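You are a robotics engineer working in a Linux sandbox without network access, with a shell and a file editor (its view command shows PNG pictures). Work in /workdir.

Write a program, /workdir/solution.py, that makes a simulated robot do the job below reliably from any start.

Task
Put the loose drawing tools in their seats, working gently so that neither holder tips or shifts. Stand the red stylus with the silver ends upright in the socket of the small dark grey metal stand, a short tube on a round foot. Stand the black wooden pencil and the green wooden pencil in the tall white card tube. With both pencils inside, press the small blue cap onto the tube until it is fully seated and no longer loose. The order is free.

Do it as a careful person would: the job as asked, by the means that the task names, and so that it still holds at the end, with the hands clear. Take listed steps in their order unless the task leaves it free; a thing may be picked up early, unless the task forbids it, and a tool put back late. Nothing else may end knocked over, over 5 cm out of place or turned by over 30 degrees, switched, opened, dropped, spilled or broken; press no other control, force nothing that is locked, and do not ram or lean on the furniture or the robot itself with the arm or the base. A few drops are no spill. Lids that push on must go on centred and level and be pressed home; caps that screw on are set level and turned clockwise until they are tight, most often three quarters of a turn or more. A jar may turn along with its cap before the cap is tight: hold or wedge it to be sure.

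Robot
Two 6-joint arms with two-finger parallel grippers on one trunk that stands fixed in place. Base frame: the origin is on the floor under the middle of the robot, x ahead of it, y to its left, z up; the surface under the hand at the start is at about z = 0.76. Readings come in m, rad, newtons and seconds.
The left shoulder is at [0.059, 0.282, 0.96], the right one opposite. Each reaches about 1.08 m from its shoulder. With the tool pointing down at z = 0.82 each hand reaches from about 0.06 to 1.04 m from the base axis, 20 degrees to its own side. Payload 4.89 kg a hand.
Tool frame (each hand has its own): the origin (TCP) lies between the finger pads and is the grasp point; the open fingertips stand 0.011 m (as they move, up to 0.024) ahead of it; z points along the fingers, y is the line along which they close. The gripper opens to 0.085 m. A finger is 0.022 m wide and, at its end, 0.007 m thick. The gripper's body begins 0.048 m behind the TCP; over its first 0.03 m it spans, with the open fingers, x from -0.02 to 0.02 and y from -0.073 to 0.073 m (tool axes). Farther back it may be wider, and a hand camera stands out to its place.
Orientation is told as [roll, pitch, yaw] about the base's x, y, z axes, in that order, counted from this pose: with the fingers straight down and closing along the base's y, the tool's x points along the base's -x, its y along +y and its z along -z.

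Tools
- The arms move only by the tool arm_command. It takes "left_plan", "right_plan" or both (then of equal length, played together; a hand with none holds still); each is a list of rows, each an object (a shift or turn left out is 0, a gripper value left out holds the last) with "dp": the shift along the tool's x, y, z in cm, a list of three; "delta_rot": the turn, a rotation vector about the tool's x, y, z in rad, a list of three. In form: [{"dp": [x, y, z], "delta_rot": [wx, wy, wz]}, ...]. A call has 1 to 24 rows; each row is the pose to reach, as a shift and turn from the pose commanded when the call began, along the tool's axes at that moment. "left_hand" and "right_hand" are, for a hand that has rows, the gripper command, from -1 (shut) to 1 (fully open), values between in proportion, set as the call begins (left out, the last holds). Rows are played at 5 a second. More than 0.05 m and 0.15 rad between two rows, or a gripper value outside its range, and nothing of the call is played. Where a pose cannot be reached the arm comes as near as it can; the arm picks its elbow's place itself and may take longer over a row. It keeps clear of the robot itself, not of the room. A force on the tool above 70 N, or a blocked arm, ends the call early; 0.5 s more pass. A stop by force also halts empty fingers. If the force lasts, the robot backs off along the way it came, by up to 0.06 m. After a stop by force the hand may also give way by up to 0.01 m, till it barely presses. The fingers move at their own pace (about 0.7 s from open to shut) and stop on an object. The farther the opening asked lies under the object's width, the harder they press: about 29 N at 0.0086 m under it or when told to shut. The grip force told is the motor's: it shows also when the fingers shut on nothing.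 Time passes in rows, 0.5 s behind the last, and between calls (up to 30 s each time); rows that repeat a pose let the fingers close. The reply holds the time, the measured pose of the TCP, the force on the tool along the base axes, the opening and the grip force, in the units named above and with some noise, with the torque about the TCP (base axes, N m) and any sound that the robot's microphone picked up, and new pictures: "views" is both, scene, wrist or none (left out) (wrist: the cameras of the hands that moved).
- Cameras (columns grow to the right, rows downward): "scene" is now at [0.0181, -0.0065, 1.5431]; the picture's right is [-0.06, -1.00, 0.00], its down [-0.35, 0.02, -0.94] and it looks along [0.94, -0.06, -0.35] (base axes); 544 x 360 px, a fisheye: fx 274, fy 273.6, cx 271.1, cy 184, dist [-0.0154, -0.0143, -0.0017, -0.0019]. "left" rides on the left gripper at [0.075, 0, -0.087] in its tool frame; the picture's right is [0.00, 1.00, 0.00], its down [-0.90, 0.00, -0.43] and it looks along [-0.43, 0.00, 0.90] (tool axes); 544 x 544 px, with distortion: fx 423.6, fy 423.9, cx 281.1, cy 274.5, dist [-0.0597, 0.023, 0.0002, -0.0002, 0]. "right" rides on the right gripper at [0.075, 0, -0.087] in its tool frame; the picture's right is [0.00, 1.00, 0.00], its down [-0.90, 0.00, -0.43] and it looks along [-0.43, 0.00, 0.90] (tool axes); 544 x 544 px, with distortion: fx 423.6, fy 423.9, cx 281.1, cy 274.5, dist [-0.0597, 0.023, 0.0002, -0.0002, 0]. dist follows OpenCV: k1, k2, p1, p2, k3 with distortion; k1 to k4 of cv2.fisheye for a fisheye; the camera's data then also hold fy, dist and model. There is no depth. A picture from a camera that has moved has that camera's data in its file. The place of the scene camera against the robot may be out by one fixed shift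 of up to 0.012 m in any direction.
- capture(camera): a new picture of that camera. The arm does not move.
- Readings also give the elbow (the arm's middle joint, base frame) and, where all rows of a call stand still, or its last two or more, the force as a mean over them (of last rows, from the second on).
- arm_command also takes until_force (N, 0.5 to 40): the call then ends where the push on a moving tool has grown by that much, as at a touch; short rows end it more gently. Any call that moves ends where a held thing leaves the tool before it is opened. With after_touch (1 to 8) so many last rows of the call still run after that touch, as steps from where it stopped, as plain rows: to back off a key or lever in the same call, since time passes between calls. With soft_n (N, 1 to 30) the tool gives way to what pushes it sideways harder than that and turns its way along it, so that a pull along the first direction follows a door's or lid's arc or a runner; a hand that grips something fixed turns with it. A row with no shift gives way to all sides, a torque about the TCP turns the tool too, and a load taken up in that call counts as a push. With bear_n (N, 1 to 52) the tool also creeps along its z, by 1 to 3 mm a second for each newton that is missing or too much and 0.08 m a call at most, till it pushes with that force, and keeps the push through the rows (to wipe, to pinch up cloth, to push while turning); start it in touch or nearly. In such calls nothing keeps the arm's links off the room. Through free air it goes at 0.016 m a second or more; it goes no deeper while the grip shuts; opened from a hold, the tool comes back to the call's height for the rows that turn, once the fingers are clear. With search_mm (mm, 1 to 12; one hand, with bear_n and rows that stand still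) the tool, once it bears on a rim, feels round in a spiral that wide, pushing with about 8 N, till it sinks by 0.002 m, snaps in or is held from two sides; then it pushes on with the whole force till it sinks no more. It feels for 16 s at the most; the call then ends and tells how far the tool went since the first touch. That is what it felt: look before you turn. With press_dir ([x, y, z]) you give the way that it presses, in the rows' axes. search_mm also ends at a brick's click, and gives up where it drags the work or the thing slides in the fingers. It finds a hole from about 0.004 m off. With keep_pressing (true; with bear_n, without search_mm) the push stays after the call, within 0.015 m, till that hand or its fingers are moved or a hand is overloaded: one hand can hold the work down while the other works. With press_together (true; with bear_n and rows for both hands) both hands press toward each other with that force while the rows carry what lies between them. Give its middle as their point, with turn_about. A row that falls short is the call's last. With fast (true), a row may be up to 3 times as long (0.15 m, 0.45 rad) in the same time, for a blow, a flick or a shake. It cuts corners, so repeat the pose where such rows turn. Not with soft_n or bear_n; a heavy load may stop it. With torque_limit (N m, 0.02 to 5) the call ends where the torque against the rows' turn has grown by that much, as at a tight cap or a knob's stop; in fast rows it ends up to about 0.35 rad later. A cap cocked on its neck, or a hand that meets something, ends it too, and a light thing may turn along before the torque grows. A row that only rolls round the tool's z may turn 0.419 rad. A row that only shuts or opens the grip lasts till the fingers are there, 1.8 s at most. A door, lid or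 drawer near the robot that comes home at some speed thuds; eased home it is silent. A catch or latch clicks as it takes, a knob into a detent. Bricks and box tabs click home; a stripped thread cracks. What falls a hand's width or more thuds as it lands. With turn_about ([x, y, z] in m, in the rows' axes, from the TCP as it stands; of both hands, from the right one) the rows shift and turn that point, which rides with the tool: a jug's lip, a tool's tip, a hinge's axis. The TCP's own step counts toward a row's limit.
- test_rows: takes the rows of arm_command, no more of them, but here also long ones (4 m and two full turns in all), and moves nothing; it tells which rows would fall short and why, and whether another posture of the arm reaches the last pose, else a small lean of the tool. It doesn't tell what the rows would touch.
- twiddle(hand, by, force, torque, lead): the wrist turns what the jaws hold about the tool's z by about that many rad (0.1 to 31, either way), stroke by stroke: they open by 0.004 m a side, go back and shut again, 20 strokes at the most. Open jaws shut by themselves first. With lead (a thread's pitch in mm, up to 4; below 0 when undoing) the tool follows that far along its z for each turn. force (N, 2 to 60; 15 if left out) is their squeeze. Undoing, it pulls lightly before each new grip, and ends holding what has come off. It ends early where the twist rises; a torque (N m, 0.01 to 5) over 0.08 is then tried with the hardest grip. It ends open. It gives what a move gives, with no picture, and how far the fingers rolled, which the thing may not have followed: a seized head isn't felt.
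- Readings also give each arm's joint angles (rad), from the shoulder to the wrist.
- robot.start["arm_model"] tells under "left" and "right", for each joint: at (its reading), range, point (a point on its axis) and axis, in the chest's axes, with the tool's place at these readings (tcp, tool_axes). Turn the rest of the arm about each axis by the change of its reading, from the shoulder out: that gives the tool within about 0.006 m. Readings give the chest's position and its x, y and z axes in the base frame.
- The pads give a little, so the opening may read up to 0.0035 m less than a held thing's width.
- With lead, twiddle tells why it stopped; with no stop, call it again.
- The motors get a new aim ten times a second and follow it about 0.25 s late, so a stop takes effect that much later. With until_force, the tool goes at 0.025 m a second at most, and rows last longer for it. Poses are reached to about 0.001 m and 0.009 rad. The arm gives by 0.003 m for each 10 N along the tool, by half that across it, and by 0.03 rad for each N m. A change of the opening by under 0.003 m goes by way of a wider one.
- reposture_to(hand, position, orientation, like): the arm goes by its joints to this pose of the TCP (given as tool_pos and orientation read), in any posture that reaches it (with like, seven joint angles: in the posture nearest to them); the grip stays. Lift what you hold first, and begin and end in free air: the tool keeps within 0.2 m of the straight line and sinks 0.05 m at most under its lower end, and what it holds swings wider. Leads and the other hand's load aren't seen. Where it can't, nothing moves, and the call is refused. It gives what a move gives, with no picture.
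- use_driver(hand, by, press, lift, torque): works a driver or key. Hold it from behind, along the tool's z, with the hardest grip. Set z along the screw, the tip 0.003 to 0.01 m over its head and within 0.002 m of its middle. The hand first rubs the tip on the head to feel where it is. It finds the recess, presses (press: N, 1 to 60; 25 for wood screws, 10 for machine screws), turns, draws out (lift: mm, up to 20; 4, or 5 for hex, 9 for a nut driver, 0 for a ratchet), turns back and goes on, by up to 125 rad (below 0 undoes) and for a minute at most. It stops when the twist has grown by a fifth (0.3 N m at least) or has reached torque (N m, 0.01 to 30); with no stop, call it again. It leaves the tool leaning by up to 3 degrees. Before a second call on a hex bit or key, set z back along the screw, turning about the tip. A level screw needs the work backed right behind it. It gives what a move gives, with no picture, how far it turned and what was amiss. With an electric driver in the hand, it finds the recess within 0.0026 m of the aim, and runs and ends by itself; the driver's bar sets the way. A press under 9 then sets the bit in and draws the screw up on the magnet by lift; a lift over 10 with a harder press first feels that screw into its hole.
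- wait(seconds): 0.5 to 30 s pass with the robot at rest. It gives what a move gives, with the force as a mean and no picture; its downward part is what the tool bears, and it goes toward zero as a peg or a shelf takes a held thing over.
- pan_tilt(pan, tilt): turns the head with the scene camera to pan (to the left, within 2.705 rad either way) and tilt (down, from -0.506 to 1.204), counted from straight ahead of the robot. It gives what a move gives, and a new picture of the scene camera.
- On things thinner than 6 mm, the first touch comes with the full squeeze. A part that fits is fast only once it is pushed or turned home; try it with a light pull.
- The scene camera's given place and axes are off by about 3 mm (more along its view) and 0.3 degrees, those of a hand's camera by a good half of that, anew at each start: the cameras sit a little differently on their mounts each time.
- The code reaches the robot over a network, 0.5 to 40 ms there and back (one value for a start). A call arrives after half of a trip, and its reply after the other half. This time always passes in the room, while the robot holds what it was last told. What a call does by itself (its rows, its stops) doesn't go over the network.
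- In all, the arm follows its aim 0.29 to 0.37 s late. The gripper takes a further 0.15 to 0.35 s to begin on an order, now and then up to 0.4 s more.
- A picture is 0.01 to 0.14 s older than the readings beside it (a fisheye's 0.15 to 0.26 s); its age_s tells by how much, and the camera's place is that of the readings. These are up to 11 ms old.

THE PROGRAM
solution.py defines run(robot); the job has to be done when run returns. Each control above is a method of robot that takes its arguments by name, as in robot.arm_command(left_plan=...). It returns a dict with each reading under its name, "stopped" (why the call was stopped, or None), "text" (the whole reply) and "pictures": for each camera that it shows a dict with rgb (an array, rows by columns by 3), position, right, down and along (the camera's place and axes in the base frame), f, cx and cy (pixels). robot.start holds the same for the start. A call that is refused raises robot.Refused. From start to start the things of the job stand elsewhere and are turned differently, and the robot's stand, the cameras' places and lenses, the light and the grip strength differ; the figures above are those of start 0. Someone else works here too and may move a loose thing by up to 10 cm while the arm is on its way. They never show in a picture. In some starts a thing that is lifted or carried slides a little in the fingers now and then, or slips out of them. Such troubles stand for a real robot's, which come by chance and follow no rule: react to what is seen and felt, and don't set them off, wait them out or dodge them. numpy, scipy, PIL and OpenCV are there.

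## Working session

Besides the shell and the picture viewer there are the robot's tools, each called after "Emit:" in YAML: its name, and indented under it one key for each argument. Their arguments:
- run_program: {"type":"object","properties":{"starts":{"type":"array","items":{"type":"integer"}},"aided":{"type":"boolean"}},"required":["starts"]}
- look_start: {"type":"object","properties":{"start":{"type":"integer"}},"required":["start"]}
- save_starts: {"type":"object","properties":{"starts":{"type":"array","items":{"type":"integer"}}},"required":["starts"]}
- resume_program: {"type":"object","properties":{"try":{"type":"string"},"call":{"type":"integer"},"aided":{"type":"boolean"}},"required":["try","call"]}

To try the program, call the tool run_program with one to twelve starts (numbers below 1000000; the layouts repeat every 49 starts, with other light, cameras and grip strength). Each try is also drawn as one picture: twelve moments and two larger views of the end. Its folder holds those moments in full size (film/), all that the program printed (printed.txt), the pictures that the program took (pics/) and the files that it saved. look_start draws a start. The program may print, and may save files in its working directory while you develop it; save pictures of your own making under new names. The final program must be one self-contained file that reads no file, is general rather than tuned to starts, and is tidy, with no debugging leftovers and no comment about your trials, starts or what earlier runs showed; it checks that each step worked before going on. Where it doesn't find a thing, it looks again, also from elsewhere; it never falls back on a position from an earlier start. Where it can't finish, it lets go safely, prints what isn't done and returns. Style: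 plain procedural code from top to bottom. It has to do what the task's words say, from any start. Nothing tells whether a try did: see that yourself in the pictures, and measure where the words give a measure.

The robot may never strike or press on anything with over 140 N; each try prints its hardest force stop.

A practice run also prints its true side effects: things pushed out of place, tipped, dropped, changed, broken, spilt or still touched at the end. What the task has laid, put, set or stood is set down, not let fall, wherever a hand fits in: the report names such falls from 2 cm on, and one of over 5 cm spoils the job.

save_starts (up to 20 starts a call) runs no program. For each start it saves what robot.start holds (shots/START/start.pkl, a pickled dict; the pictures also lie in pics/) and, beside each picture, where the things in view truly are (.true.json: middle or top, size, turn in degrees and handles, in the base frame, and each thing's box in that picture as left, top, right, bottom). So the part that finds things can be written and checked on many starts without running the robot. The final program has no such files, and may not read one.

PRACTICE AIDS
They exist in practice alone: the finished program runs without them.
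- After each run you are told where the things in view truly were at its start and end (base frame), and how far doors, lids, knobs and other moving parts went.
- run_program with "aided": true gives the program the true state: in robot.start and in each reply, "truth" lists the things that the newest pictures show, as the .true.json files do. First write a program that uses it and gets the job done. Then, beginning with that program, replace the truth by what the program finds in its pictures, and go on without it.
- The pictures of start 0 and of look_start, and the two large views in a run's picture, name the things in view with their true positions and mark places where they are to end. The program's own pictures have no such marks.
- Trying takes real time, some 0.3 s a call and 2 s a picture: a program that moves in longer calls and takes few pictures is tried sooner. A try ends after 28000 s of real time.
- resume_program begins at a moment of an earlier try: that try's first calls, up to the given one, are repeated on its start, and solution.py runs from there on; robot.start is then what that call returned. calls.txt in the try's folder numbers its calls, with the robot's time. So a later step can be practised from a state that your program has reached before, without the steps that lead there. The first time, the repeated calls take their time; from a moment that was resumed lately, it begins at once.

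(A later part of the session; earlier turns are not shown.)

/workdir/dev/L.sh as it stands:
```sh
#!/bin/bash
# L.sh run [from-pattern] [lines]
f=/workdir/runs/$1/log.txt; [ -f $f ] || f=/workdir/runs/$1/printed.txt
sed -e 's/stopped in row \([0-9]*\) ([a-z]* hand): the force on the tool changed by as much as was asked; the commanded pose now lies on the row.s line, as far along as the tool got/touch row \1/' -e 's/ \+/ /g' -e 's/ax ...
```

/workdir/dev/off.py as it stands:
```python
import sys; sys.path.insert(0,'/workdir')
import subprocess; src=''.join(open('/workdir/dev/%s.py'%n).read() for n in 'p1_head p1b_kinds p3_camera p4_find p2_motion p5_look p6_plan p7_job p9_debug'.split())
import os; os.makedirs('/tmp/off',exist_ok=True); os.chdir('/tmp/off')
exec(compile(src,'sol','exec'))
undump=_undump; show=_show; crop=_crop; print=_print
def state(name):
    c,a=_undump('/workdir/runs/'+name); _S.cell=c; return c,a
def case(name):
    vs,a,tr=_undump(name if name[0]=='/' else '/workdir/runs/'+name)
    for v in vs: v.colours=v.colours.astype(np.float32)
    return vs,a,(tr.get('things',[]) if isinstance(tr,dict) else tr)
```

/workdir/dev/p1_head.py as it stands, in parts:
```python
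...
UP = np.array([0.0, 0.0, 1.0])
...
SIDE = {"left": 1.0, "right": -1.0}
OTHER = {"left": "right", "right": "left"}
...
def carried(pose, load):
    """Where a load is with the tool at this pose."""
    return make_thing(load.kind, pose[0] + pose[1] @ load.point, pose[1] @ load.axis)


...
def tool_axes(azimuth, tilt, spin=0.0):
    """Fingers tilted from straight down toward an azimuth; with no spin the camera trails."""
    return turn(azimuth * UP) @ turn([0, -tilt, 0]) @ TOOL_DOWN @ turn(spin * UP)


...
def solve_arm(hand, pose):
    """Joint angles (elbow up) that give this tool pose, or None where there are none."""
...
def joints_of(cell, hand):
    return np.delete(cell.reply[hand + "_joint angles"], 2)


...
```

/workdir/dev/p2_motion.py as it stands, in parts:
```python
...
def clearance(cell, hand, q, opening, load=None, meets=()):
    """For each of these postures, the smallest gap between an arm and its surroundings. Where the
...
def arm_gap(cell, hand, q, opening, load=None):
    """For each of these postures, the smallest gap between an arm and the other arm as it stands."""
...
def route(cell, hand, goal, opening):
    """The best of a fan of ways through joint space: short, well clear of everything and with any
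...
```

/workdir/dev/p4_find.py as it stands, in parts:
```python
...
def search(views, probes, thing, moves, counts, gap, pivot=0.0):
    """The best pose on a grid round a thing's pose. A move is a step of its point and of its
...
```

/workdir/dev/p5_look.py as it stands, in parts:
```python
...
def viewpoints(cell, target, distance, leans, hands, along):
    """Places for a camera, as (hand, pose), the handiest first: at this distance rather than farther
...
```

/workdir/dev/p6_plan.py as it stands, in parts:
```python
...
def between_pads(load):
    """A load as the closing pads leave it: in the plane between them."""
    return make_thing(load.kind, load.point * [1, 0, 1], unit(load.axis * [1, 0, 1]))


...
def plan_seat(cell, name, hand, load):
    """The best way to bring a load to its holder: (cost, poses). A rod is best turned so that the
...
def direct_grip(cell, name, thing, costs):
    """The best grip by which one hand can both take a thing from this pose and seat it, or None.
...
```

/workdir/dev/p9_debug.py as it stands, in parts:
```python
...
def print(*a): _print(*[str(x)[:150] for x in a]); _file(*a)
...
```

Emit:
run_program:
  starts: [9,10,11,12,13,14,15,16,17,18]
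  aided: true

```text
start 9: the program ran to its end; ended at 529 s after 210 calls; force stops 0; side effects: none; picture: runs/030_start9/film.png
truly, at the start (base frame, m): stylus middle [0.831, 0.119, 0.765], turned 3.0 degrees; stylus stand top [0.712, -0.085, 0.768], turned 164.0 degrees; drawing pencil middle [0.706, 0.349, 0.764], turned 26.0 degrees; pencil tube top [0.889, -0.266, 0.764], turned -141.0 degrees; drawing pencil middle [0.798, 0.245, 0.764], turned 154.0 degrees; card tube middle [0.889, -0.266, 0.86], turned -141.0 degrees; blue cap middle [0.67, -0.25, 0.765], turned -90.0 degrees; stylus stand middle [0.712, -0.085, 0.785], turned 164.0 degrees
truly, at the end (base frame, m): stylus middle [0.717, -0.084, 0.829], turned -7.0 degrees; stylus stand top [0.712, -0.085, 0.768], turned 164.0 degrees; pencil tube top [0.889, -0.266, 0.764], turned -142.0 degrees; card tube middle [0.889, -0.266, 0.86], turned -142.0 degrees
truly, parts that move: trackpad slides from 0 (shut) to 1 (open) mm: -0 at the start, -0 to -0 on the way, -0 at the end; right arrow key slides from 0 (shut) to 1 (open) mm: -0 at the start, -0 to -0 on the way, -0 at the end; down arrow key slides from 0 (shut) to 1 (open) mm: -0 at the start, -0 to -0 on the way, -0 at the end; left arrow key slides from 0 (shut) to 1 (open) mm: -0 at the start, -0 to -0 on the way, -0 at the end; up arrow key slides from 0 (shut) to 1 (open) mm: -0 at the start, -0 to -0 on the way, -0 at the end; right shift key slides from 0 (shut) to 1 (open) mm: -0 at the start, -0 to -0 on the way, -0 at the end; letter x key slides from 0 (shut) to 1 (open) mm: -0 at the start, -0 to -0 on the way, -0 at the end; space bar slides from 0 (shut) to 1 (open) mm: -0 at the start, -0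 to -0 on the way, -0 at the end
Trouble: the left hand can't bring the green pencil to its holder as it holds it.
All four things are seated.

start 10: the program ran to its end; ended at 382 s after 151 calls; force stops 0; side effects: none; picture: runs/030_start10/film.png
truly, at the start (base frame, m): stylus middle [0.859, -0.097, 0.765], turned -137.0 degrees; stylus stand top [0.966, 0.248, 0.768], turned 41.0 degrees; drawing pencil middle [0.782, 0.261, 0.764], turned 133.0 degrees; pencil tube top [0.679, -0.435, 0.764], turned 118.0 degrees; drawing pencil middle [0.763, 0.456, 0.764], turned -99.0 degrees; card tube middle [0.679, -0.435, 0.86], turned 118.0 degrees; blue cap middle [0.62, -0.25, 0.765], turned -90.0 degrees; computer mouse middle [0.875, -0.41, 0.779], turned 6.0 degrees
truly, at the end (base frame, m): stylus middle [0.97, 0.249, 0.829], turned -17.0 degrees; stylus stand top [0.966, 0.248, 0.768], turned 41.0 degrees; pencil tube top [0.679, -0.433, 0.764], turned 117.0 degrees; card tube middle [0.679, -0.433, 0.86], turned 117.0 degrees; blue cap middle [0.679, -0.433, 0.957], turned -105.0 degrees
truly, parts that move: trackpad slides from 0 (shut) to 1 (open) mm: -0 at the start, -0 to -0 on the way, -0 at the end; laptop lid turns from 0 (shut) to 105 (open) degrees: 95.7 at the start, 95.7 to 95.7 on the way, 95.7 at the end; right alt key slides from 0 (shut) to 1 (open) mm: -0 at the start, -0 to -0 on the way, -0 at the end; space bar slides from 0 (shut) to 1 (open) mm: -0 at the start, -0 to -0 on the way, -0 at the end; letter m key slides from 0 (shut) to 1 (open) mm: -0 at the start, -0 to -0 on the way, -0 at the end; letter n key slides from 0 (shut) to 1 (open) mm: -0 at the start, -0 to -0 on the way, -0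 at the end; left ctrl key slides from 0 (shut) to 1 (open) mm: -0 at the start, -0 to -0 on the way, -0 at the end; left shift key slides from 0 (shut) to 1 (open) mm: -0 at the start, -0 to -0 on the way, -0 at the end
All four things are seated.

start 11: the program ran to its end; ended at 390 s after 155 calls; force stops 0; side effects: none; picture: runs/030_start11/film.png
truly, at the start (base frame, m): stylus middle [0.627, 0.141, 0.765], turned 112.0 degrees; stylus stand top [0.965, 0.187, 0.768], turned 107.0 degrees; drawing pencil middle [0.582, 0.514, 0.764], turned 145.0 degrees; pencil tube top [0.719, -0.247, 0.764], turned -117.0 degrees; drawing pencil middle [0.758, 0.22, 0.764], turned -104.0 degrees; card tube middle [0.719, -0.247, 0.86], turned -117.0 degrees; blue cap middle [0.62, -0.2, 0.765], turned -90.0 degrees
truly, at the end (base frame, m): stylus middle [0.968, 0.186, 0.829], turned -40.0 degrees; stylus stand top [0.965, 0.187, 0.768], turned 107.0 degrees; pencil tube top [0.719, -0.247, 0.764], turned -118.0 degrees; card tube middle [0.719, -0.247, 0.86], turned -118.0 degrees
truly, parts that move: trackpad slides from 0 (shut) to 1 (open) mm: -0 at the start, -0 to -0 on the way, -0 at the end; laptop lid turns from 0 (shut) to 105 (open) degrees: 95.7 at the start, 95.7 to 95.7 on the way, 95.7 at the end; left ctrl key slides from 0 (shut) to 1 (open) mm: -0 at the start, -0 to -0 on the way, -0 at the end; fn key slides from 0 (shut) to 1 (open) mm: -0 at the start, -0 to -0 on the way, -0 at the end; left shift key slides from 0 (shut) to 1 (open) mm: -0 at the start, -0 to -0 on the way, -0 at the end; left alt key slides from 0 (shut) to 1 (open) mm: -0 at the start, -0 to -0 on the way, -0 at the end; caps lock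 key slides from 0 (shut) to 1 (open) mm: -0 at the start, -0 to -0 on the way, -0 at the end; letter z key slides from 0 (shut) to 1 (open) mm: -0 at the start, -0 to -0 on the way, -0 at the end
Trouble: the fingers stand 0.0 mm apart: they don't hold the green pencil.
All four things are seated.

start 12: the program ran to its end; ended at 557 s after 217 calls; force stops 0; side effects: pencil tube/cap was dropped, not set down; picture: runs/030_start12/film.png
truly, at the start (base frame, m): stylus middle [0.626, -0.106, 0.765], turned 47.0 degrees; stylus stand top [0.905, -0.026, 0.768], turned 20.0 degrees; drawing pencil middle [0.655, 0.128, 0.764], turned -98.0 degrees; pencil tube top [0.869, -0.224, 0.764], turned 134.0 degrees; drawing pencil middle [0.707, 0.439, 0.764], turned 166.0 degrees; card tube middle [0.869, -0.224, 0.86], turned 134.0 degrees; blue cap middle [0.62, -0.3, 0.765], turned -90.0 degrees
truly, at the end (base frame, m): stylus stand top [0.905, -0.026, 0.768], turned 20.0 degrees; pencil tube top [0.869, -0.224, 0.764], turned 134.0 degrees; card tube middle [0.869, -0.224, 0.86], turned 134.0 degrees
truly, parts that move: trackpad slides from 0 (shut) to 1 (open) mm: -0 at the start, -0 to -0 on the way, -0 at the end; left arrow key slides from 0 (shut) to 1 (open) mm: -0 at the start, -0 to -0 on the way, -0 at the end; down arrow key slides from 0 (shut) to 1 (open) mm: -0 at the start, -0 to -0 on the way, -0 at the end; right arrow key slides from 0 (shut) to 1 (open) mm: -0 at the start, -0 to -0 on the way, -0 at the end; right ctrl key slides from 0 (shut) to 1 (open) mm: -0 at the start, -0 to -0 on the way, -0 at the end; menu key slides from 0 (shut) to 1 (open) mm: -0 at the start, -0 to -0 on the way, -0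 at the end; up arrow key slides from 0 (shut) to 1 (open) mm: -0 at the start, -0 to -0 on the way, -0 at the end; right alt key slides from 0 (shut) to 1 (open) mm: -0 at the start, -0 to -0 on the way, -0 at the end
Trouble: the left arm was stopped on its way (stopped in row 10 (left hand): the held thing left the tool).
Trouble: there is no clear way for the left arm.
Trouble: the right arm was stopped on its way (stopped in row 20 (right hand): the held thing left the tool).
Trouble: there is no clear way for the left arm.
Trouble: the right arm was stopped on its way (stopped in row 16 (right hand): the held thing left the tool).
Trouble: the right arm was stopped on its way (stopped in row 12 (right hand): the held thing left the tool).
Trouble: there is no clear way for the left arm.
Trouble: there is no clear way for the left arm.
Trouble: the right arm was stopped on its way (stopped in row 12 (right hand): the held thing left the tool).
Trouble: the cap isn't where it was seen before.
Trouble: the fingertips came to rest 16 mm over the table.
Not seated: cap.

start 13: the program ran to its end; ended at 404 s after 155 calls; force stops 0; side effects: none; picture: runs/030_start13/film.png
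truly, at the start (base frame, m): stylus middle [0.64, -0.112, 0.765], turned 153.0 degrees; stylus stand top [0.57, 0.011, 0.768], turned -165.0 degrees; drawing pencil middle [0.517, 0.314, 0.764], turned -94.0 degrees; pencil tube top [0.71, -0.245, 0.764], turned 143.0 degrees; drawing pencil middle [0.896, 0.147, 0.764], turned -179.0 degrees; card tube middle [0.71, -0.245, 0.86], turned 143.0 degrees; stylus stand middle [0.57, 0.011, 0.785], turned -165.0 degrees; blue cap middle [0.57, -0.25, 0.765], turned -90.0 degrees
truly, at the end (base frame, m): stylus middle [0.571, 0.012, 0.829], turned -15.0 degrees; stylus stand top [0.57, 0.011, 0.768], turned -165.0 degrees; pencil tube top [0.708, -0.245, 0.764], turned 145.0 degrees; card tube middle [0.708, -0.245, 0.86], turned 145.0 degrees
truly, parts that move: trackpad slides from 0 (shut) to 1 (open) mm: -0 at the start, -0 to -0 on the way, -0 at the end; laptop lid turns from 0 (shut) to 105 (open) degrees: 95.7 at the start, 95.7 to 95.7 on the way, 95.7 at the end; letter z key slides from 0 (shut) to 1 (open) mm: -0 at the start, -0 to -0 on the way, -0 at the end; letter s key slides from 0 (shut) to 1 (open) mm: -0 at the start, -0 to -0 on the way, -0 at the end; space bar slides from 0 (shut) to 1 (open) mm: -0 at the start, -0 to -0 on the way, -0 at the end; right alt key slides from 0 (shut) to 1 (open) mm: -0 at the start, -0 to -0 on the way, -0 at the end; menu key slides from 0 (shut) to 1 (open) mm: -0 at the start, -0 to -0 on the way, -0 at the end; right ctrl key slides from 0 (shut) to 1 (open) mm: -0 at the start, -0 to -0 on the way, -0 at the end
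All four things are seated.

start 14: the program ran to its end; ended at 451 s after 182 calls; force stops 0; side effects: none; picture: runs/030_start14/film.png
truly, at the start (base frame, m): stylus middle [0.636, -0.015, 0.765], turned 21.0 degrees; stylus stand top [0.915, 0.175, 0.768], turned 90.0 degrees; drawing pencil middle [0.598, 0.48, 0.764], turned -84.0 degrees; pencil tube top [0.879, -0.235, 0.764], turned -167.0 degrees; drawing pencil middle [0.785, 0.467, 0.764], turned -32.0 degrees; card tube middle [0.879, -0.235, 0.86], turned -167.0 degrees; blue cap middle [0.62, -0.2, 0.765], turned -90.0 degrees
truly, at the end (base frame, m): stylus middle [0.917, 0.179, 0.829], turned 83.0 degrees; stylus stand top [0.915, 0.175, 0.768], turned 90.0 degrees; pencil tube top [0.879, -0.235, 0.764], turned -167.0 degrees; card tube middle [0.879, -0.235, 0.86], turned -167.0 degrees
truly, parts that move: right arrow key slides from 0 (shut) to 1 (open) mm: -0 at the start, -0 to -0 on the way, -0 at the end; down arrow key slides from 0 (shut) to 1 (open) mm: -0 at the start, -0 to -0 on the way, -0 at the end; trackpad slides from 0 (shut) to 1 (open) mm: -0 at the start, -0 to -0 on the way, -0 at the end; left arrow key slides from 0 (shut) to 1 (open) mm: -0 at the start, -0 to -0 on the way, -0 at the end; up arrow key slides from 0 (shut) to 1 (open) mm: -0 at the start, -0 to -0 on the way, -0 at the end; right ctrl key slides from 0 (shut) to 1 (open) mm: -0 at the start, -0 to -0 on the way, -0 at the end; right shift key slides from 0 (shut) to 1 (open) mm: -0 at the start, -0 to -0 on the way, -0 at the end; menu key slides from 0 (shut) to 1 (open) mm: -0 at the start, -0 to -0 on the way, -0 at the end
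Trouble: the fingers stand 0.0 mm apart: they don't hold the green pencil.
Trouble: there is no clear way for the left arm.
All four things are seated.

start 15: the program ran to its end; ended at 538 s after 207 calls; force stops 0; side effects: none; picture: runs/030_start15/film.png
truly, at the start (base frame, m): stylus middle [0.633, -0.051, 0.765], turned -145.0 degrees; stylus stand top [0.839, -0.031, 0.768], turned 38.0 degrees; drawing pencil middle [0.634, 0.507, 0.764], turned -162.0 degrees; pencil tube top [0.915, -0.133, 0.764], turned 109.0 degrees; drawing pencil middle [0.885, 0.231, 0.764], turned 118.0 degrees; card tube middle [0.915, -0.133, 0.86], turned 109.0 degrees; blue cap middle [0.62, -0.25, 0.765], turned -90.0 degrees
truly, at the end (base frame, m): stylus middle [0.843, -0.029, 0.829], turned 22.0 degrees; stylus stand top [0.839, -0.031, 0.768], turned 38.0 degrees; pencil tube top [0.915, -0.133, 0.764], turned 109.0 degrees; card tube middle [0.915, -0.133, 0.86], turned 109.0 degrees
truly, parts that move: trackpad slides from 0 (shut) to 1 (open) mm: -0 at the start, -0 to -0 on the way, -0 at the end; left arrow key slides from 0 (shut) to 1 (open) mm: -0 at the start, -0 to -0 on the way, -0 at the end; menu key slides from 0 (shut) to 1 (open) mm: -0 at the start, -0 to -0 on the way, -0 at the end; right alt key slides from 0 (shut) to 1 (open) mm: -0 at the start, -0 to -0 on the way, -0 at the end; right ctrl key slides from 0 (shut) to 1 (open) mm: -0 at the start, -0 to -0 on the way, -0 at the end; down arrow key slides from 0 (shut) to 1 (open) mm: -0 at the start, -0 to -0 on the way, -0 at the end; right arrow key slides from 0 (shut) to 1 (open) mm: -0 at the start, -0 to -0 on the way, -0 at the end; space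 bar slides from 0 (shut) to 1 (open) mm: -0 at the start, -0 to -0 on the way, -0 at the end
Trouble: the tube is nowhere to be seen on the desk.
All four things are seated.

start 16: the program ran to its end; ended at 426 s after 161 calls; force stops 0; side effects: none; picture: runs/030_start16/film.png
truly, at the start (base frame, m): stylus middle [0.659, 0.187, 0.765], turned 144.0 degrees; stylus stand top [0.965, 0.185, 0.768], turned -134.0 degrees; drawing pencil middle [0.847, 0.376, 0.764], turned 100.0 degrees; pencil tube top [0.637, -0.44, 0.764], turned 173.0 degrees; drawing pencil middle [0.843, 0.104, 0.764], turned 144.0 degrees; card tube middle [0.637, -0.44, 0.86], turned 173.0 degrees; blue cap middle [0.62, -0.25, 0.765], turned -90.0 degrees
truly, at the end (base frame, m): stylus middle [0.969, 0.185, 0.829], turned -15.0 degrees; stylus stand top [0.965, 0.185, 0.768], turned -134.0 degrees; pencil tube top [0.637, -0.44, 0.764], turned 172.0 degrees; card tube middle [0.637, -0.44, 0.86], turned 172.0 degrees; blue cap middle [0.637, -0.44, 0.957], turned -104.0 degrees
truly, parts that move: trackpad slides from 0 (shut) to 1 (open) mm: -0 at the start, -0 to -0 on the way, -0 at the end; laptop lid turns from 0 (shut) to 105 (open) degrees: 95.7 at the start, 95.7 to 95.7 on the way, 95.7 at the end; left ctrl key slides from 0 (shut) to 1 (open) mm: -0 at the start, -0 to -0 on the way, -0 at the end; fn key slides from 0 (shut) to 1 (open) mm: -0 at the start, -0 to -0 on the way, -0 at the end; left shift key slides from 0 (shut) to 1 (open) mm: -0 at the start, -0 to -0 on the way, -0 at the end; left alt key slides from 0 (shut) to 1 (open) mm: -0 at the start, -0 to -0 on the way, -0 at the end; caps lock key slides from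 0 (shut) to 1 (open) mm: -0 at the start, -0 to -0 on the way, -0 at the end; letter z key slides from 0 (shut) to 1 (open) mm: -0 at the start, -0 to -0 on the way, -0 at the end
All four things are seated.

start 17: the program ran to its end; ended at 391 s after 153 calls; force stops 0; side effects: none; picture: runs/030_start17/film.png
truly, at the start (base frame, m): stylus middle [0.88, -0.149, 0.765], turned -117.0 degrees; stylus stand top [0.62, 0.03, 0.768], turned -50.0 degrees; drawing pencil middle [0.623, 0.252, 0.764], turned 85.0 degrees; pencil tube top [0.819, -0.332, 0.764], turned -148.0 degrees; drawing pencil middle [1.005, 0.188, 0.764], turned -64.0 degrees; card tube middle [0.819, -0.332, 0.86], turned -148.0 degrees; blue cap middle [0.62, -0.3, 0.765], turned -90.0 degrees; stylus stand middle [0.62, 0.03, 0.785], turned -50.0 degrees
truly, at the end (base frame, m): stylus middle [0.619, 0.033, 0.829], turned 51.0 degrees; stylus stand top [0.62, 0.03, 0.768], turned -50.0 degrees; pencil tube top [0.819, -0.332, 0.764], turned -148.0 degrees; drawing pencil middle [1.005, 0.188, 0.764], turned -64.0 degrees; card tube middle [0.819, -0.332, 0.86], turned -148.0 degrees
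truly, parts that move: trackpad slides from 0 (shut) to 1 (open) mm: -0 at the start, -0 to -0 on the way, -0 at the end; left ctrl key slides from 0 (shut) to 1 (open) mm: -0 at the start, -0 to -0 on the way, -0 at the end; fn key slides from 0 (shut) to 1 (open) mm: -0 at the start, -0 to -0 on the way, -0 at the end; left alt key slides from 0 (shut) to 1 (open) mm: -0 at the start, -0 to -0 on the way, -0 at the end; left shift key slides from 0 (shut) to 1 (open) mm: -0 at the start, -0 to -0 on the way, -0 at the end; right arrow key slides from 0 (shut) to 1 (open) mm: -0 at the start, -0 to -0 on the way, -0 at the end; down arrow key slides from 0 (shut) to 1 (open) mm: -0 at the start, -0 to -0 on the way, -0 at the end; left arrow key slides from 0 (shut) to 1 (open) mm: -0 at the start, -0 to -0 on the way, -0 at the end
Trouble: the right arm was stopped on its way (stopped in row 14 (right hand): the held thing left the tool).
Trouble: the green pencil isn't where it was seen before.
Trouble: the green pencil isn't where it was seen before.
Trouble: the green pencil isn't where it was seen before.
Trouble: the green pencil isn't where it was seen before.
Trouble: the green pencil isn't where it was seen before.
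Trouble: the green pencil isn't where it was seen before.
Trouble: the green pencil isn't where it was seen before.
Trouble: the green pencil isn't where it was seen before.
Trouble: the green pencil isn't where it was seen before.
Trouble: the green pencil isn't where it was seen before.
Not seated: green pencil, cap.

start 18: the program ran to its end; ended at 720 s after 262 calls; force stops 0; side effects: pencil tube/cap was dropped, not set down; picture: runs/030_start18/film.png
truly, at the start (base frame, m): stylus middle [0.65, 0.065, 0.765], turned 103.0 degrees; stylus stand top [0.864, 0.105, 0.768], turned 23.0 degrees; drawing pencil middle [0.835, 0.371, 0.764], turned 83.0 degrees; pencil tube top [0.833, -0.135, 0.764], turned 170.0 degrees; drawing pencil middle [0.685, 0.365, 0.764], turned 58.0 degrees; card tube middle [0.833, -0.135, 0.86], turned 170.0 degrees; blue cap middle [0.67, -0.25, 0.765], turned -90.0 degrees
truly, at the end (base frame, m): stylus middle [0.864, 0.107, 0.829], turned 39.0 degrees; stylus stand top [0.864, 0.105, 0.768], turned 23.0 degrees; pencil tube top [0.833, -0.135, 0.764], turned 170.0 degrees; card tube middle [0.833, -0.135, 0.86], turned 170.0 degrees
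truly, parts that move: trackpad slides from 0 (shut) to 1 (open) mm: -0 at the start, -0 to -0 on the way, -0 at the end; left arrow key slides from 0 (shut) to 1 (open) mm: -0 at the start, -0 to -0 on the way, -0 at the end; right alt key slides from 0 (shut) to 1 (open) mm: -0 at the start, -0 to -0 on the way, -0 at the end; menu key slides from 0 (shut) to 1 (open) mm: -0 at the start, -0 to -0 on the way, -0 at the end; right ctrl key slides from 0 (shut) to 1 (open) mm: -0 at the start, -0 to -0 on the way, -0 at the end; down arrow key slides from 0 (shut) to 1 (open) mm: -0 at the start, -0 to -0 on the way, -0 at the end; space bar slides from 0 (shut) to 1 (open) mm: -0 at the start, -0 to -0 on the way, -0 at the end; left ctrl key slides from 0 (shut) to 1 (open) mm: -0 at the start, -0 to -0 on the way, -0 at the end
Trouble: the fingers stand 0.1 mm apart: they don't hold the cap.
Trouble: there is no clear way for the left arm.
Trouble: the right arm was stopped on its way (stopped in row 16 (right hand): the held thing left the tool).
Trouble: there is no clear way for the left arm.
Trouble: there is no clear way for the left arm.
Trouble: the right arm was stopped on its way (stopped in row 10 (right hand): the held thing left the tool).
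Trouble: there is no clear way for the left arm.
Trouble: there is no clear way for the left arm.
Trouble: there is no clear way for the left arm.
Trouble: there is no clear way for the left arm.
Trouble: the right arm was stopped on its way (stopped in row 16 (right hand): the held thing left the tool).
Not seated: cap.
```

```bash
cd /workdir/dev && ./L.sh 030_start12 "PICK cap" 100 | grep -v "mouth\|stop: touch\|touch [lr]\|truth stylus\|truth card" | cut -c1-190 | head -70
```

```text
[89 t=233] PICK cap right [ 0.622 -0.3 0.7893] z [ 0. 0. -1.] cost 0.79
[92 t=242] find cap pt [ 0.6213 -0.2994 0.77 ] sc 0.96 mid [ 0.6213 -0.2994 0.765 ] 0.0s
 truth blue cap [0.62, -0.3, 0.765] yaw -90.0 tilt 0 [0.76, 0.77]
[99 t=258] picked w=0.0346 pt [0.0003 0. 0.0195] ax [ 0.002 -0. -1. ] sc 1.00
[100 t=263] over [ 0.8769 -0.2476 1.0395] z [-0. 0. -1.] w 0.0346
Trouble: there is no clear way for the left arm.
[100 t=263] LAY cap right [0.6864 0.05 0.7895]
[101 t=263] stop: stopped in row 20 (right hand): the held thing left the tool; the commanded pose is now the measured one | heard: thud right [0.686, 0.0487, 0.8607] F [1.0, -0.4, 0.5] w 0.
Trouble: the right arm was stopped on its way (stopped in row 20 (right hand): the held thing left the tool).
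[101 t=271] SEEK cap [0.6853 0.0506 0.836 ]
[103 t=274] find cap pt [0.686 0.0516 0.77 ] sc 0.86 mid [0.686 0.0516 0.765 ] 0.1s
 truth blue cap [0.685, 0.051, 0.765] yaw -97.0 tilt 0 [0.76, 0.77]
[103 t=274] PICK cap right [0.686 0.0516 0.7893] z [ 0. 0. -1.] cost 0.79
[105 t=280] find cap pt [0.686 0.0512 0.77 ] sc 0.92 mid [0.686 0.0512 0.765 ] 0.1s
 truth blue cap [0.685, 0.051, 0.765] yaw -97.0 tilt 0 [0.76, 0.77]
[113 t=297] picked w=0.0340 pt [ 0.0006 -0. 0.0199] ax [ 0.002 0. -1. ] sc 1.00
[114 t=302] over [ 0.8769 -0.2478 1.0399] z [-0. 0. -1.] w 0.0346
Trouble: there is no clear way for the left arm.
[114 t=302] LAY cap right [0.6866 0.05 0.7899]
[115 t=302] stop: stopped in row 16 (right hand): the held thing left the tool; the commanded pose is now the measured one | heard: thud right [0.6938, 0.0379, 0.9792] F [-0.6, 0.2, 0.0] w 0
Trouble: the right arm was stopped on its way (stopped in row 16 (right hand): the held thing left the tool).
[115 t=309] SEEK cap [0.6929 0.0397 0.9541]
[117 t=312] find cap pt [ 0.7024 -0.018 0.77 ] sc 0.94 mid [ 0.7024 -0.018 0.765 ] 0.1s
 truth blue cap [0.701, -0.019, 0.765] yaw 38.0 tilt 0 [0.76, 0.77]
[117 t=312] PICK cap right [ 0.7024 -0.018 0.7893] z [ 0. 0. -1.] cost 0.79
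[119 t=317] find cap pt [ 0.7023 -0.0181 0.77 ] sc 0.91 mid [ 0.7023 -0.0181 0.765 ] 0.1s
 truth blue cap [0.701, -0.019, 0.765] yaw 38.0 tilt 0 [0.76, 0.77]
[126 t=333] picked w=0.0336 pt [0.0005 0. 0.019 ] ax [ 0.002 -0. -1. ] sc 1.00
[127 t=333] stop: stopped in row 12 (right hand): the held thing left the tool; the commanded pose is now the measured one | heard: thud right [0.7777, -0.1324, 1.0532] F [-0.7, 0.1, 0.5] w 
Trouble: the right arm was stopped on its way (stopped in row 12 (right hand): the held thing left the tool).
[127 t=336] PICK stylus left [ 0.6392 -0.0944 0.7856] z [-0.49 -0.51 -0.71] cost 1.82
[130 t=344] find stylus pt [ 0.5867 -0.149 0.7645] ax [-0.682 -0.732 0. ] sc 0.81 mid [ 0.628 -0.1048 0.7645] 0.3s
[136 t=357] picked w=0.0095 pt [0.0387 0. 0.0671] ax [0.709 0. 0.705] sc 1.00
[137 t=364] over [ 0.8964 -0.0074 0.9028] z [ 0.35 -0.61 -0.71] w 0.0095
[140 t=368] find stand pt [ 0.9065 -0.0253 0.81 ] sc 0.92 mid [ 0.9065 -0.0253 0.785 ] 0.1s
[140 t=368] held rod pt [ 0.9036 -0.0229 0.8278] ax [ 0.007 -0. -1. ] sc 0.53 mid [ 0.9032 -0.0229 0.8883] | load [0.0417 0.0003 0.0647] [0.704 0.006 0.71 ] was [0.0387 0. 0.0671] [0.709 0. 
[143 t=374] let go at [ 0.8958 -0.01 0.8444] F [-0.2, -0.1, 1.5] w 0.0095
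[150 t=389] CHECK stylus_stands stylus True pt [ 0.9055 -0.0255 0.773 ] ax [ 0.004 -0.011 -1. ] sc 0.61
[150 t=389] SEEK cap [ 0.7769 -0.1303 1.029 ]
[152 t=393] find cap pt [ 0.7013 -0.0198 0.77 ] sc 0.98 mid [ 0.7013 -0.0198 0.765 ] 0.2s
 truth blue cap [0.7, -0.021, 0.765] yaw -83.0 tilt 0 [0.76, 0.77]
[152 t=393] PICK cap right [ 0.7013 -0.0198 0.7893] z [ 0. 0. -1.] cost 0.79
[154 t=399] find cap pt [ 0.701 -0.0201 0.77 ] sc 0.89 mid [ 0.701 -0.0201 0.765 ] 0.0s
 truth blue cap [0.7, -0.021, 0.765] yaw -83.0 tilt 0 [0.76, 0.77]
[162 t=416] picked w=0.0341 pt [-0. -0. 0.0196] ax [-0.003 0. -1. ] sc 1.00
[163 t=421] over [ 0.8768 -0.2471 1.0396] z [ 0. -0. -1.] w 0.0341
Trouble: there is no clear way for the left arm.
[163 t=421] LAY cap right [ 0.6859 -0. 0.7896]
[166 t=436] let go at [0.686 0.0024 0.7898] F [0.7, 0.2, 1.7] w 0.0341
[169 t=442] SEEK cap [ 0.686 -0. 0.765]
[171 t=445] find cap pt [0.6864 0.0014 0.77 ] sc 0.87 mid [0.6864 0.0014 0.765 ] 0.1s
 truth blue cap [0.685, 0.001, 0.765] yaw -83.0 tilt 0 [0.76, 0.77]
[171 t=445] PICK cap right [0.6864 0.0014 0.7893] z [ 0. 0. -1.] cost 0.79
[173 t=450] find cap pt [0.6863 0.0012 0.77 ] sc 0.91 mid [0.6863 0.0012 0.765 ] 0.0s
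 truth blue cap [0.685, 0.001, 0.765] yaw -83.0 tilt 0 [0.76, 0.77]
[181 t=466] picked w=0.0339 pt [-0. -0. 0.0196] ax [-0.002 -0. -1. ] sc 1.00
[182 t=471] over [ 0.8768 -0.2472 1.0396] z [ 0. -0. -1.] w 0.0335
Trouble: there is no clear way for the left arm.
[182 t=471] LAY cap right [0.6859 0. 0.7896]
[183 t=471] stop: stopped in row 12 (right hand): the held thing left the tool; the commanded pose is now the measured one | heard: thud right [0.7603, -0.0896, 1.0438] F [0.6, 0.3, 0.5] w 0
Trouble: the right arm was stopped on its way (stopped in row 12 (right hand): the held thing left the tool).
[183 t=477] SEEK cap [ 0.7602 -0.0879 1.019 ]
[185 t=479] find cap pt [ 0.7835 -0.0446 0.77 ] sc 0.92 mid [ 0.7835 -0.0446 0.765 ] 0.1s
 truth blue cap [0.784, -0.046, 0.765] yaw 42.0 tilt 180 [0.76, 0.77]
[185 t=479] PICK cap right [ 0.7835 -0.0446 0.7893] z [ 0. 0. -1.] cost 0.79
[187 t=484] find cap None mid None 0.0s
 truth blue cap [0.784, -0.046, 0.765] yaw 42.0 tilt 180 [0.76, 0.77]
Trouble: the cap isn't where it was seen before.
[187 t=484] SEEK cap [ 0.7835 -0.0446 0.765 ]
[189 t=487] find cap pt [ 0.7835 -0.0453 0.77 ] sc 0.89 mid [ 0.7835 -0.0453 0.765 ] 0.1s
```

```bash
cd /workdir/dev && ./L.sh 030_start18 "PICK cap" 140 | grep -v "mouth\|stop: touch\|touch [lr]\|truth stylus\|truth card\|find st" | cut -c1-190 | head -70
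```

```text
[77 t=218] PICK cap right [ 0.6688 -0.2503 0.7893] z [ 0. 0. -1.] cost 0.49
[80 t=228] find cap pt [ 0.6704 -0.2497 0.77 ] sc 0.97 mid [ 0.6704 -0.2497 0.765 ] 0.0s
 truth blue cap [0.67, -0.25, 0.765] yaw -90.0 tilt 0 [0.76, 0.77]
[86 t=241] stop: stopped in row 9 (right hand): the held thing left the tool; the commanded pose is now the measured one | heard: None right [0.6716, -0.2511, 0.8544] F [0.7, -0.2, -0.4] w 0
Trouble: the fingers stand 0.1 mm apart: they don't hold the cap.
[86 t=243] SEEK cap [ 0.67 -0.2503 0.8303]
[88 t=246] find cap pt [ 0.6716 -0.2443 0.77 ] sc 0.95 mid [ 0.6716 -0.2443 0.765 ] 0.2s
 truth blue cap [0.67, -0.245, 0.765] yaw -116.0 tilt 0 [0.76, 0.77]
[88 t=246] PICK cap right [ 0.6716 -0.2443 0.7893] z [ 0. 0. -1.] cost 0.49
[90 t=252] find cap pt [ 0.6711 -0.2442 0.77 ] sc 0.97 mid [ 0.6711 -0.2442 0.765 ] 0.1s
 truth blue cap [0.67, -0.245, 0.765] yaw -116.0 tilt 0 [0.76, 0.77]
[96 t=267] picked w=0.0344 pt [-0.0002 -0. 0.0193] ax [-0.007 -0. -1. ] sc 1.00
[97 t=272] over [ 0.839 -0.1582 1.0393] z [ 0. -0.01 -1. ] w 0.0336
Trouble: there is no clear way for the left arm.
[97 t=272] LAY cap right [ 0.6856 -0.1 0.7893]
[100 t=287] let go at [ 0.6858 -0.0992 0.7898] F [-0.5, -0.4, 0.6] w 0.0336
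[103 t=293] SEEK cap [ 0.686 -0.1 0.765]
[105 t=296] find cap pt [ 0.6863 -0.0999 0.77 ] sc 0.93 mid [ 0.6863 -0.0999 0.765 ] 0.1s
 truth blue cap [0.685, -0.1, 0.765] yaw -112.0 tilt 0 [0.76, 0.77]
[105 t=296] PICK cap right [ 0.6863 -0.0999 0.7893] z [ 0. 0. -1.] cost 0.49
[107 t=302] find cap pt [ 0.6861 -0.1001 0.77 ] sc 0.95 mid [ 0.6861 -0.1001 0.765 ] 0.1s
 truth blue cap [0.685, -0.1, 0.765] yaw -112.0 tilt 0 [0.76, 0.77]
[114 t=318] picked w=0.0340 pt [-0. -0. 0.0195] ax [-0.004 -0. -1. ] sc 1.00
[115 t=318] stop: stopped in row 16 (right hand): the held thing left the tool; the commanded pose is now the measured one | heard: thud right [0.7701, -0.1597, 1.1326] F [-0.9, 0.2, -0.4] w
Trouble: the right arm was stopped on its way (stopped in row 16 (right hand): the held thing left the tool).
[115 t=322] SEEK cap [ 0.7693 -0.1589 1.1078]
[117 t=324] find cap pt [ 0.7189 -0.1345 0.77 ] sc 1.00 mid [ 0.7189 -0.1345 0.765 ] 0.1s
 truth blue cap [0.719, -0.135, 0.765] yaw -123.0 tilt 0 [0.76, 0.77]
[117 t=324] PICK cap right [ 0.7189 -0.1345 0.7893] z [ 0. 0. -1.] cost 0.49
[119 t=331] find cap pt [ 0.719 -0.135 0.77 ] sc 0.93 mid [ 0.719 -0.135 0.765] 0.1s
 truth blue cap [0.719, -0.135, 0.765] yaw -123.0 tilt 0 [0.76, 0.77]
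[126 t=347] picked w=0.0341 pt [-0.0004 -0. 0.0193] ax [ 0.003 -0. -1. ] sc 1.00
[127 t=354] over [ 0.839 -0.1582 1.0393] z [-0. 0. -1.] w 0.0339
Trouble: there is no clear way for the left arm.
[127 t=354] LAY cap right [ 0.6857 -0.1001 0.7893]
[130 t=370] let go at [ 0.6842 -0.0997 0.7895] F [0.6, 0.3, 0.6] w 0.0339
[133 t=376] SEEK cap [ 0.686 -0.1 0.765]
[135 t=379] find cap pt [ 0.6846 -0.0993 0.77 ] sc 0.87 mid [ 0.6846 -0.0993 0.765 ] 0.1s
 truth blue cap [0.684, -0.1, 0.765] yaw -118.0 tilt 0 [0.76, 0.77]
[135 t=379] PICK cap right [ 0.6846 -0.0993 0.7893] z [ 0. 0. -1.] cost 0.49
[137 t=384] find cap pt [ 0.684 -0.0996 0.77 ] sc 0.95 mid [ 0.684 -0.0996 0.765 ] 0.1s
 truth blue cap [0.684, -0.1, 0.765] yaw -118.0 tilt 0 [0.76, 0.77]
[144 t=400] picked w=0.0347 pt [-0.0015 0. 0.0193] ax [ 0.004 -0. -1. ] sc 1.00
[145 t=407] over [ 0.8387 -0.1572 1.0393] z [-0. 0. -1.] w 0.0347
Trouble: there is no clear way for the left arm.
[145 t=407] LAY cap right [ 0.6846 -0.1 0.7893]
[148 t=421] let go at [ 0.6832 -0.1007 0.7896] F [-0.2, 0.0, 1.2] w 0.0338
[151 t=427] PICK stylus right [0.6488 0.0807 0.7856] z [ 0.16 -0.69 -0.71] cost 1.82
[159 t=446] picked w=0.0092 pt [ 0.0388 -0. 0.0677] ax [0.706 0. 0.708] sc 1.00
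[160 t=452] over [0.8539 0.0878 0.9033] z [ 0.35 0.61 -0.71] w 0.0092
[163 t=458] held rod pt [0.8619 0.1055 0.829 ] ax [-0.007 -0.002 -1. ] sc 0.50 mid [0.8623 0.1056 0.8895] | load [ 0.0388 -0.001 0.0667] [0.709 0.006 0.706] was [ 0.0388 -0. 0.0677] [0.706 0
[168 t=466] let go at [0.8542 0.0887 0.8436] F [0.0, 0.6, 1.6] w 0.0092
[173 t=475] CHECK stylus_stands stylus True pt [0.8639 0.1044 0.771 ] ax [-0.01 0.006 -1. ] sc 0.57
[173 t=475] SEEK cap [ 0.686 -0.1 0.765]
[175 t=480] find cap pt [ 0.6843 -0.1007 0.77 ] sc 0.93 mid [ 0.6843 -0.1007 0.765 ] 0.1s
 truth blue cap [0.684, -0.102, 0.765] yaw -102.0 tilt 0 [0.76, 0.77]
[175 t=480] PICK cap right [ 0.6843 -0.1007 0.7893] z [ 0. 0. -1.] cost 0.49
[177 t=486] find cap pt [ 0.6843 -0.1014 0.77 ] sc 0.94 mid [ 0.6843 -0.1014 0.765 ] 0.0s
 truth blue cap [0.684, -0.102, 0.765] yaw -102.0 tilt 0 [0.76, 0.77]
[184 t=502] picked w=0.0336 pt [-0.0006 0. 0.0198] ax [ 0.005 0. -1. ] sc 1.00
[185 t=502] stop: stopped in row 10 (right hand): the held thing left the tool; the commanded pose is now the measured one | heard: thud right [0.6838, -0.1302, 1.0708] F [-0.4, 0.0, 0.7] w 
Trouble: the right arm was stopped on its way (stopped in row 10 (right hand): the held thing left the tool).
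[185 t=506] SEEK cap [ 0.6833 -0.1295 1.0458]
[187 t=509] find cap pt [ 0.666 -0.1421 0.77 ] sc 0.98 mid [ 0.666 -0.1421 0.765 ] 0.1s
 truth blue cap [0.665, -0.143, 0.765] yaw -147.0 tilt 0 [0.76, 0.77]
[187 t=509] PICK cap right [ 0.666 -0.1421 0.7893] z [ 0. 0. -1.] cost 0.49
[189 t=514] find cap pt [ 0.6656 -0.1423 0.77 ] sc 0.95 mid [ 0.6656 -0.1423 0.765 ] 0.0s
 truth blue cap [0.665, -0.143, 0.765] yaw -147.0 tilt 0 [0.76, 0.77]
[196 t=530] picked w=0.0341 pt [0.0003 0. 0.0188] ax [ 0.003 0. -1. ] sc 1.00
[197 t=536] over [ 0.8392 -0.1589 1.0388] z [-0. 0. -1.] w 0.0341
```

```bash
cd /workdir/runs && python3 - <<'E'
import glob,re,numpy as np
for f in sorted(glob.glob('0*_start*/log.txt')):
    if int(f[:3])<12: continue
    out=[]
    for l in open(f):
        m=re.search(r'held (rod|cap).*load \[(.*?)\] \[(.*?)\] was \[(.*?)\] \[(.*?)\]',l)
        if m:
            p,a,p0,a0=[np.array(x.split(),float) for x in m.groups()[1:]]
            ang=np.degrees(np.arccos(np.clip(a@a0/np.linalg.norm(a)/np.linalg.norm(a0),-1,1)))
            if m.group(1)=='cap': d=p-p0
            else:
                c=np.array([0,0,0.02]); s0=(c-p0)@a0; d=(p+s0*a)-(p0+s0*a0)
            if np.linalg.norm(d)>0.003 or ang>4: out.append('%s%s d=%s a=%.0f'%(m.group(1),'' if m.group(1)=='cap' else '%.0f'%(-1000*s0),np.round(1000*d[[0,2]],1),ang))
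        m=re.search(r'\[(\d+) t=(\d+)\].*row (\d+).*left the tool.*heard: (\w+) \w+ \[(.*?)\]',l)
        if m: out.append('LOST@%s z=%s %s'%(m.group(1),m.group(5).split(',')[2],m.group(4)))
        m=re.search(r'PICK (\w+)',l)
        if m: out.append('|'+m.group(1)[:3])
    if any('LOST' in o or 'd=' in o for o in out): print(f[:-8],' '.join(out))
E
```

```text
013_start1 |bla |gre |gre |cap cap d=[-0.3 -0.9] a=6 |sty
013_start2 |bla |gre rod165 d=[-19.5  -0. ] a=0 |gre |cap |sty
013_start4 |bla rod167 d=[ 2.1 -2.5] a=4 |gre |cap LOST@115 z= 0.9869 None |sty |sty
013_start5 |bla LOST@39 z= 0.8686 thud |bla |gre |gre LOST@91 z= 0.8518 None |gre |cap |cap |cap LOST@169 z= 0.8607 thud |sty |sty rod61 d=[ 5.3 -6. ] a=8
016_start4 |bla |gre |cap LOST@86 z= 1.0633 thud |sty |sty
016_start5 |bla |bla |bla rod166 d=[ 7.5 -1.8] a=27
017_start5 |bla |bla |bla |gre |gre LOST@115 z= 0.8488 None |gre rod167 d=[26.4  0.8] a=2 rod193 d=[-25.2   0.7] a=1 rod168 d=[22.4  0.6] a=1 |cap |sty |sty
024_start1 |bla |gre |gre |cap |sty rod60 d=[ 3.  -0.6] a=1
024_start7 |bla |gre |cap |cap |sty rod61 d=[ 4.2 -1.2] a=1
030_start12 |bla |gre LOST@63 z= 1.0011 None |gre |cap LOST@101 z= 0.8607 thud |cap LOST@115 z= 0.9792 thud |cap LOST@127 z= 1.0532 thud |sty rod61 d=[ 3.3 -2.7] a=1 |cap |cap LOST@183 z= 1.0438 thud |cap |cap |cap
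030_start13 |bla |gre |gre |cap |sty rod61 d=[2.1 1.7] a=0
030_start15 |bla rod167 d=[2.4 0.8] a=0 |gre |cap |sty
030_start16 |bla |gre |gre |cap |sty rod61 d=[ 3.2 -2.3] a=1
030_start17 |bla LOST@38 z= 1.0889 thud |bla |gre |gre |gre |gre |gre |sty |sty |gre |gre |gre |gre |gre
030_start18 |bla rod167 d=[ 3.6 -1.7] a=2 |gre |cap LOST@86 z= 0.8544 None |cap |cap LOST@115 z= 1.1326 thud |cap |cap |sty |cap LOST@185 z= 1.0708 thud |cap |cap |cap |cap LOST@253 z= 0.9623 thud
030_start9 |bla |bla |gre |gre rod165 d=[26.3  1.7] a=0 |cap |sty |sty
```

```bash
cd /workdir/dev && cat > /tmp/t.py <<'E'
exec(open('/workdir/dev/off.py').read())
import glob
for run in ('030_start12','030_start18'):
    cell,_=state(glob.glob('/workdir/runs/%s/state_*_cap.gz'%run)[0][14:]); cap=cell.things['cap']
    g=direct_grip(cell,'cap',cap,{}); hand=g.hand; load=between_pads(g.load); del cell.things['cap']
    c,poses=plan_seat(cell,'cap',hand,load); q1=solve_arm(hand,poses[0])
    cell.reply[hand+'_joint angles']=np.insert(q1,2,0); cell.load[hand]=load; cell.reply[hand+'_grip_width']=0.034
    o=OTHER[hand]; rest = np.array([0.42, 0.7 * SIDE[o], 1.2]), tool_axes(0.6 * SIDE[o], 0)
    for q0 in (joints_of(cell,o), solve_arm(o,rest)):
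        cell.reply[o+'_joint angles']=np.insert(q0,2,0)
        print(run,'start',q0, arm_gap(cell,o,q0,0.085), 'holder arm', q1)
        target=carried(poses[0],load).point-0.025*UP
        for k,(h,p) in zip(range(6),viewpoints(cell,target,0.22,np.radians((55,45,65)),[o],poses[0][1][:,1])):
            q=solve_arm(h,p); print('  ',p[0],np.round(p[1][:,2],2),q,clearance(cell,h,q,0.085),arm_gap(cell,h,q,0.085),route(cell,h,q,0.085) is not None)
E
python3 /tmp/t.py; ./L.sh 030_start14 "PICK" 200 | grep -B7 -A4 "no clear way" | cut -c1-150
```

```text
030_start12 start [-0.963 -0.131  1.545  1.417  1.573 -0.36 ] [0.4825] holder arm [0.0472 0.9147 0.4973 1.412  1.5708 1.3562]
   [ 0.7528 -0.2472  1.0014] [ 0.99  0.   -0.14] [ 0.8072  1.2913  0.6429  3.3     2.3674 -2.9941] [0.0936] [0.0872] False
   [ 0.7694 -0.2081  1.0434] [ 0.83 -0.3  -0.47] [ 0.65    0.8963  1.0807  3.0367  1.8351 -2.9961] [0.102] [0.0601] True
   [ 0.651  -0.1651  1.1867] [ 0.38 -0.14 -0.91] [0.6542 0.6383 0.7587 1.7961 1.6926 0.2805] [0.126] [0.0668] True
   [ 0.6913 -0.1797  1.1082] [ 0.52 -0.19 -0.83] [0.6518 0.6658 1.0045 2.2398 1.7377 0.2538] [0.137] [0.0638] True
   [ 0.6594 -0.1681  1.2139] [ 0.58 -0.21 -0.79] [0.6728 0.5488 0.9665 2.1559 1.7687 0.2579] [0.1328] [0.0796] True
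   [ 0.7498 -0.1407  1.168 ] [ 0.47 -0.4  -0.79] [ 0.4971  0.6456  0.9311  2.2331  1.4471 -0.1588] [0.137] [0.0614] True
030_start12 start [-0.9593 -0.1218  1.5386  1.4168  1.5708 -0.3593] [0.4834] holder arm [0.0472 0.9147 0.4973 1.412  1.5708 1.3562]
   [ 0.7528 -0.2472  1.0014] [ 0.99  0.   -0.14] [ 0.8072  1.2913  0.6429  3.3     2.3674 -2.9941] [0.0936] [0.0872] False
   [ 0.7694 -0.2081  1.0434] [ 0.83 -0.3  -0.47] [ 0.65    0.8963  1.0807  3.0367  1.8351 -2.9961] [0.102] [0.0601] True
   [ 0.651  -0.1651  1.1867] [ 0.38 -0.14 -0.91] [0.6542 0.6383 0.7587 1.7961 1.6926 0.2805] [0.126] [0.0668] True
   [ 0.6913 -0.1797  1.1082] [ 0.52 -0.19 -0.83] [0.6518 0.6658 1.0045 2.2398 1.7377 0.2538] [0.137] [0.0638] True
   [ 0.6594 -0.1681  1.2139] [ 0.58 -0.21 -0.79] [0.6728 0.5488 0.9665 2.1559 1.7687 0.2579] [0.1328] [0.0796] True
   [ 0.7498 -0.1407  1.168 ] [ 0.47 -0.4  -0.79] [ 0.4971  0.6456  0.9311  2.2331  1.4471 -0.1588] [0.137] [0.0614] True
[87 t=230] PICK cap right [ 0.6193 -0.1995 0.7893] z [ 0. 0. -1.] cost 0.99
[90 t=238] find cap pt [ 0.621 -0.1996 0.77 ] sc 0.95 mid [ 0.621 -0.1996 0.765 ] 0.1s
 truth blue cap [0.62, -0.2, 0.765] yaw -90.0 tilt 0 [0.76, 0.77]
[94 t=242] stop: touch row 19 | heard: None right [0.6203, -0.2005, 0.7818] F [-0.6, 1.2, 0.8] w 0.0459
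[94 t=247] touch right z shift 0.0014 -> -0.0003 eye -0.0024
[98 t=254] picked w=0.0345 pt [-0.0003 0. 0.0198] ax [-0.007 -0. -1. ] sc 1.00
[99 t=260] over [ 0.8857 -0.2571 1.0398] z [ 0. -0.01 -1. ] w 0.0345
Trouble: there is no clear way for the left arm.
[99 t=260] LAY cap right [0.7856 0.05 0.7898]
[102 t=272] let go at [0.7897 0.0484 0.7897] F [-0.3, -0.2, 2.2] w 0.0345
[105 t=278] SEEK cap [0.786 0.05 0.765]
[107 t=282] find cap pt [0.7897 0.0475 0.77 ] sc 0.89 mid [0.7897 0.0475 0.765 ] 0.1sTraceback (most recent call last):
  File "/tmp/t.py", line 4, in <module>
    cell,_=state(glob.glob('/workdir/runs/%s/state_*_cap.gz'%run)[0][14:]); cap=cell.things['cap']
                                                                                ~~~~~~~~~~~^^^^^^^
KeyError: 'cap'
```

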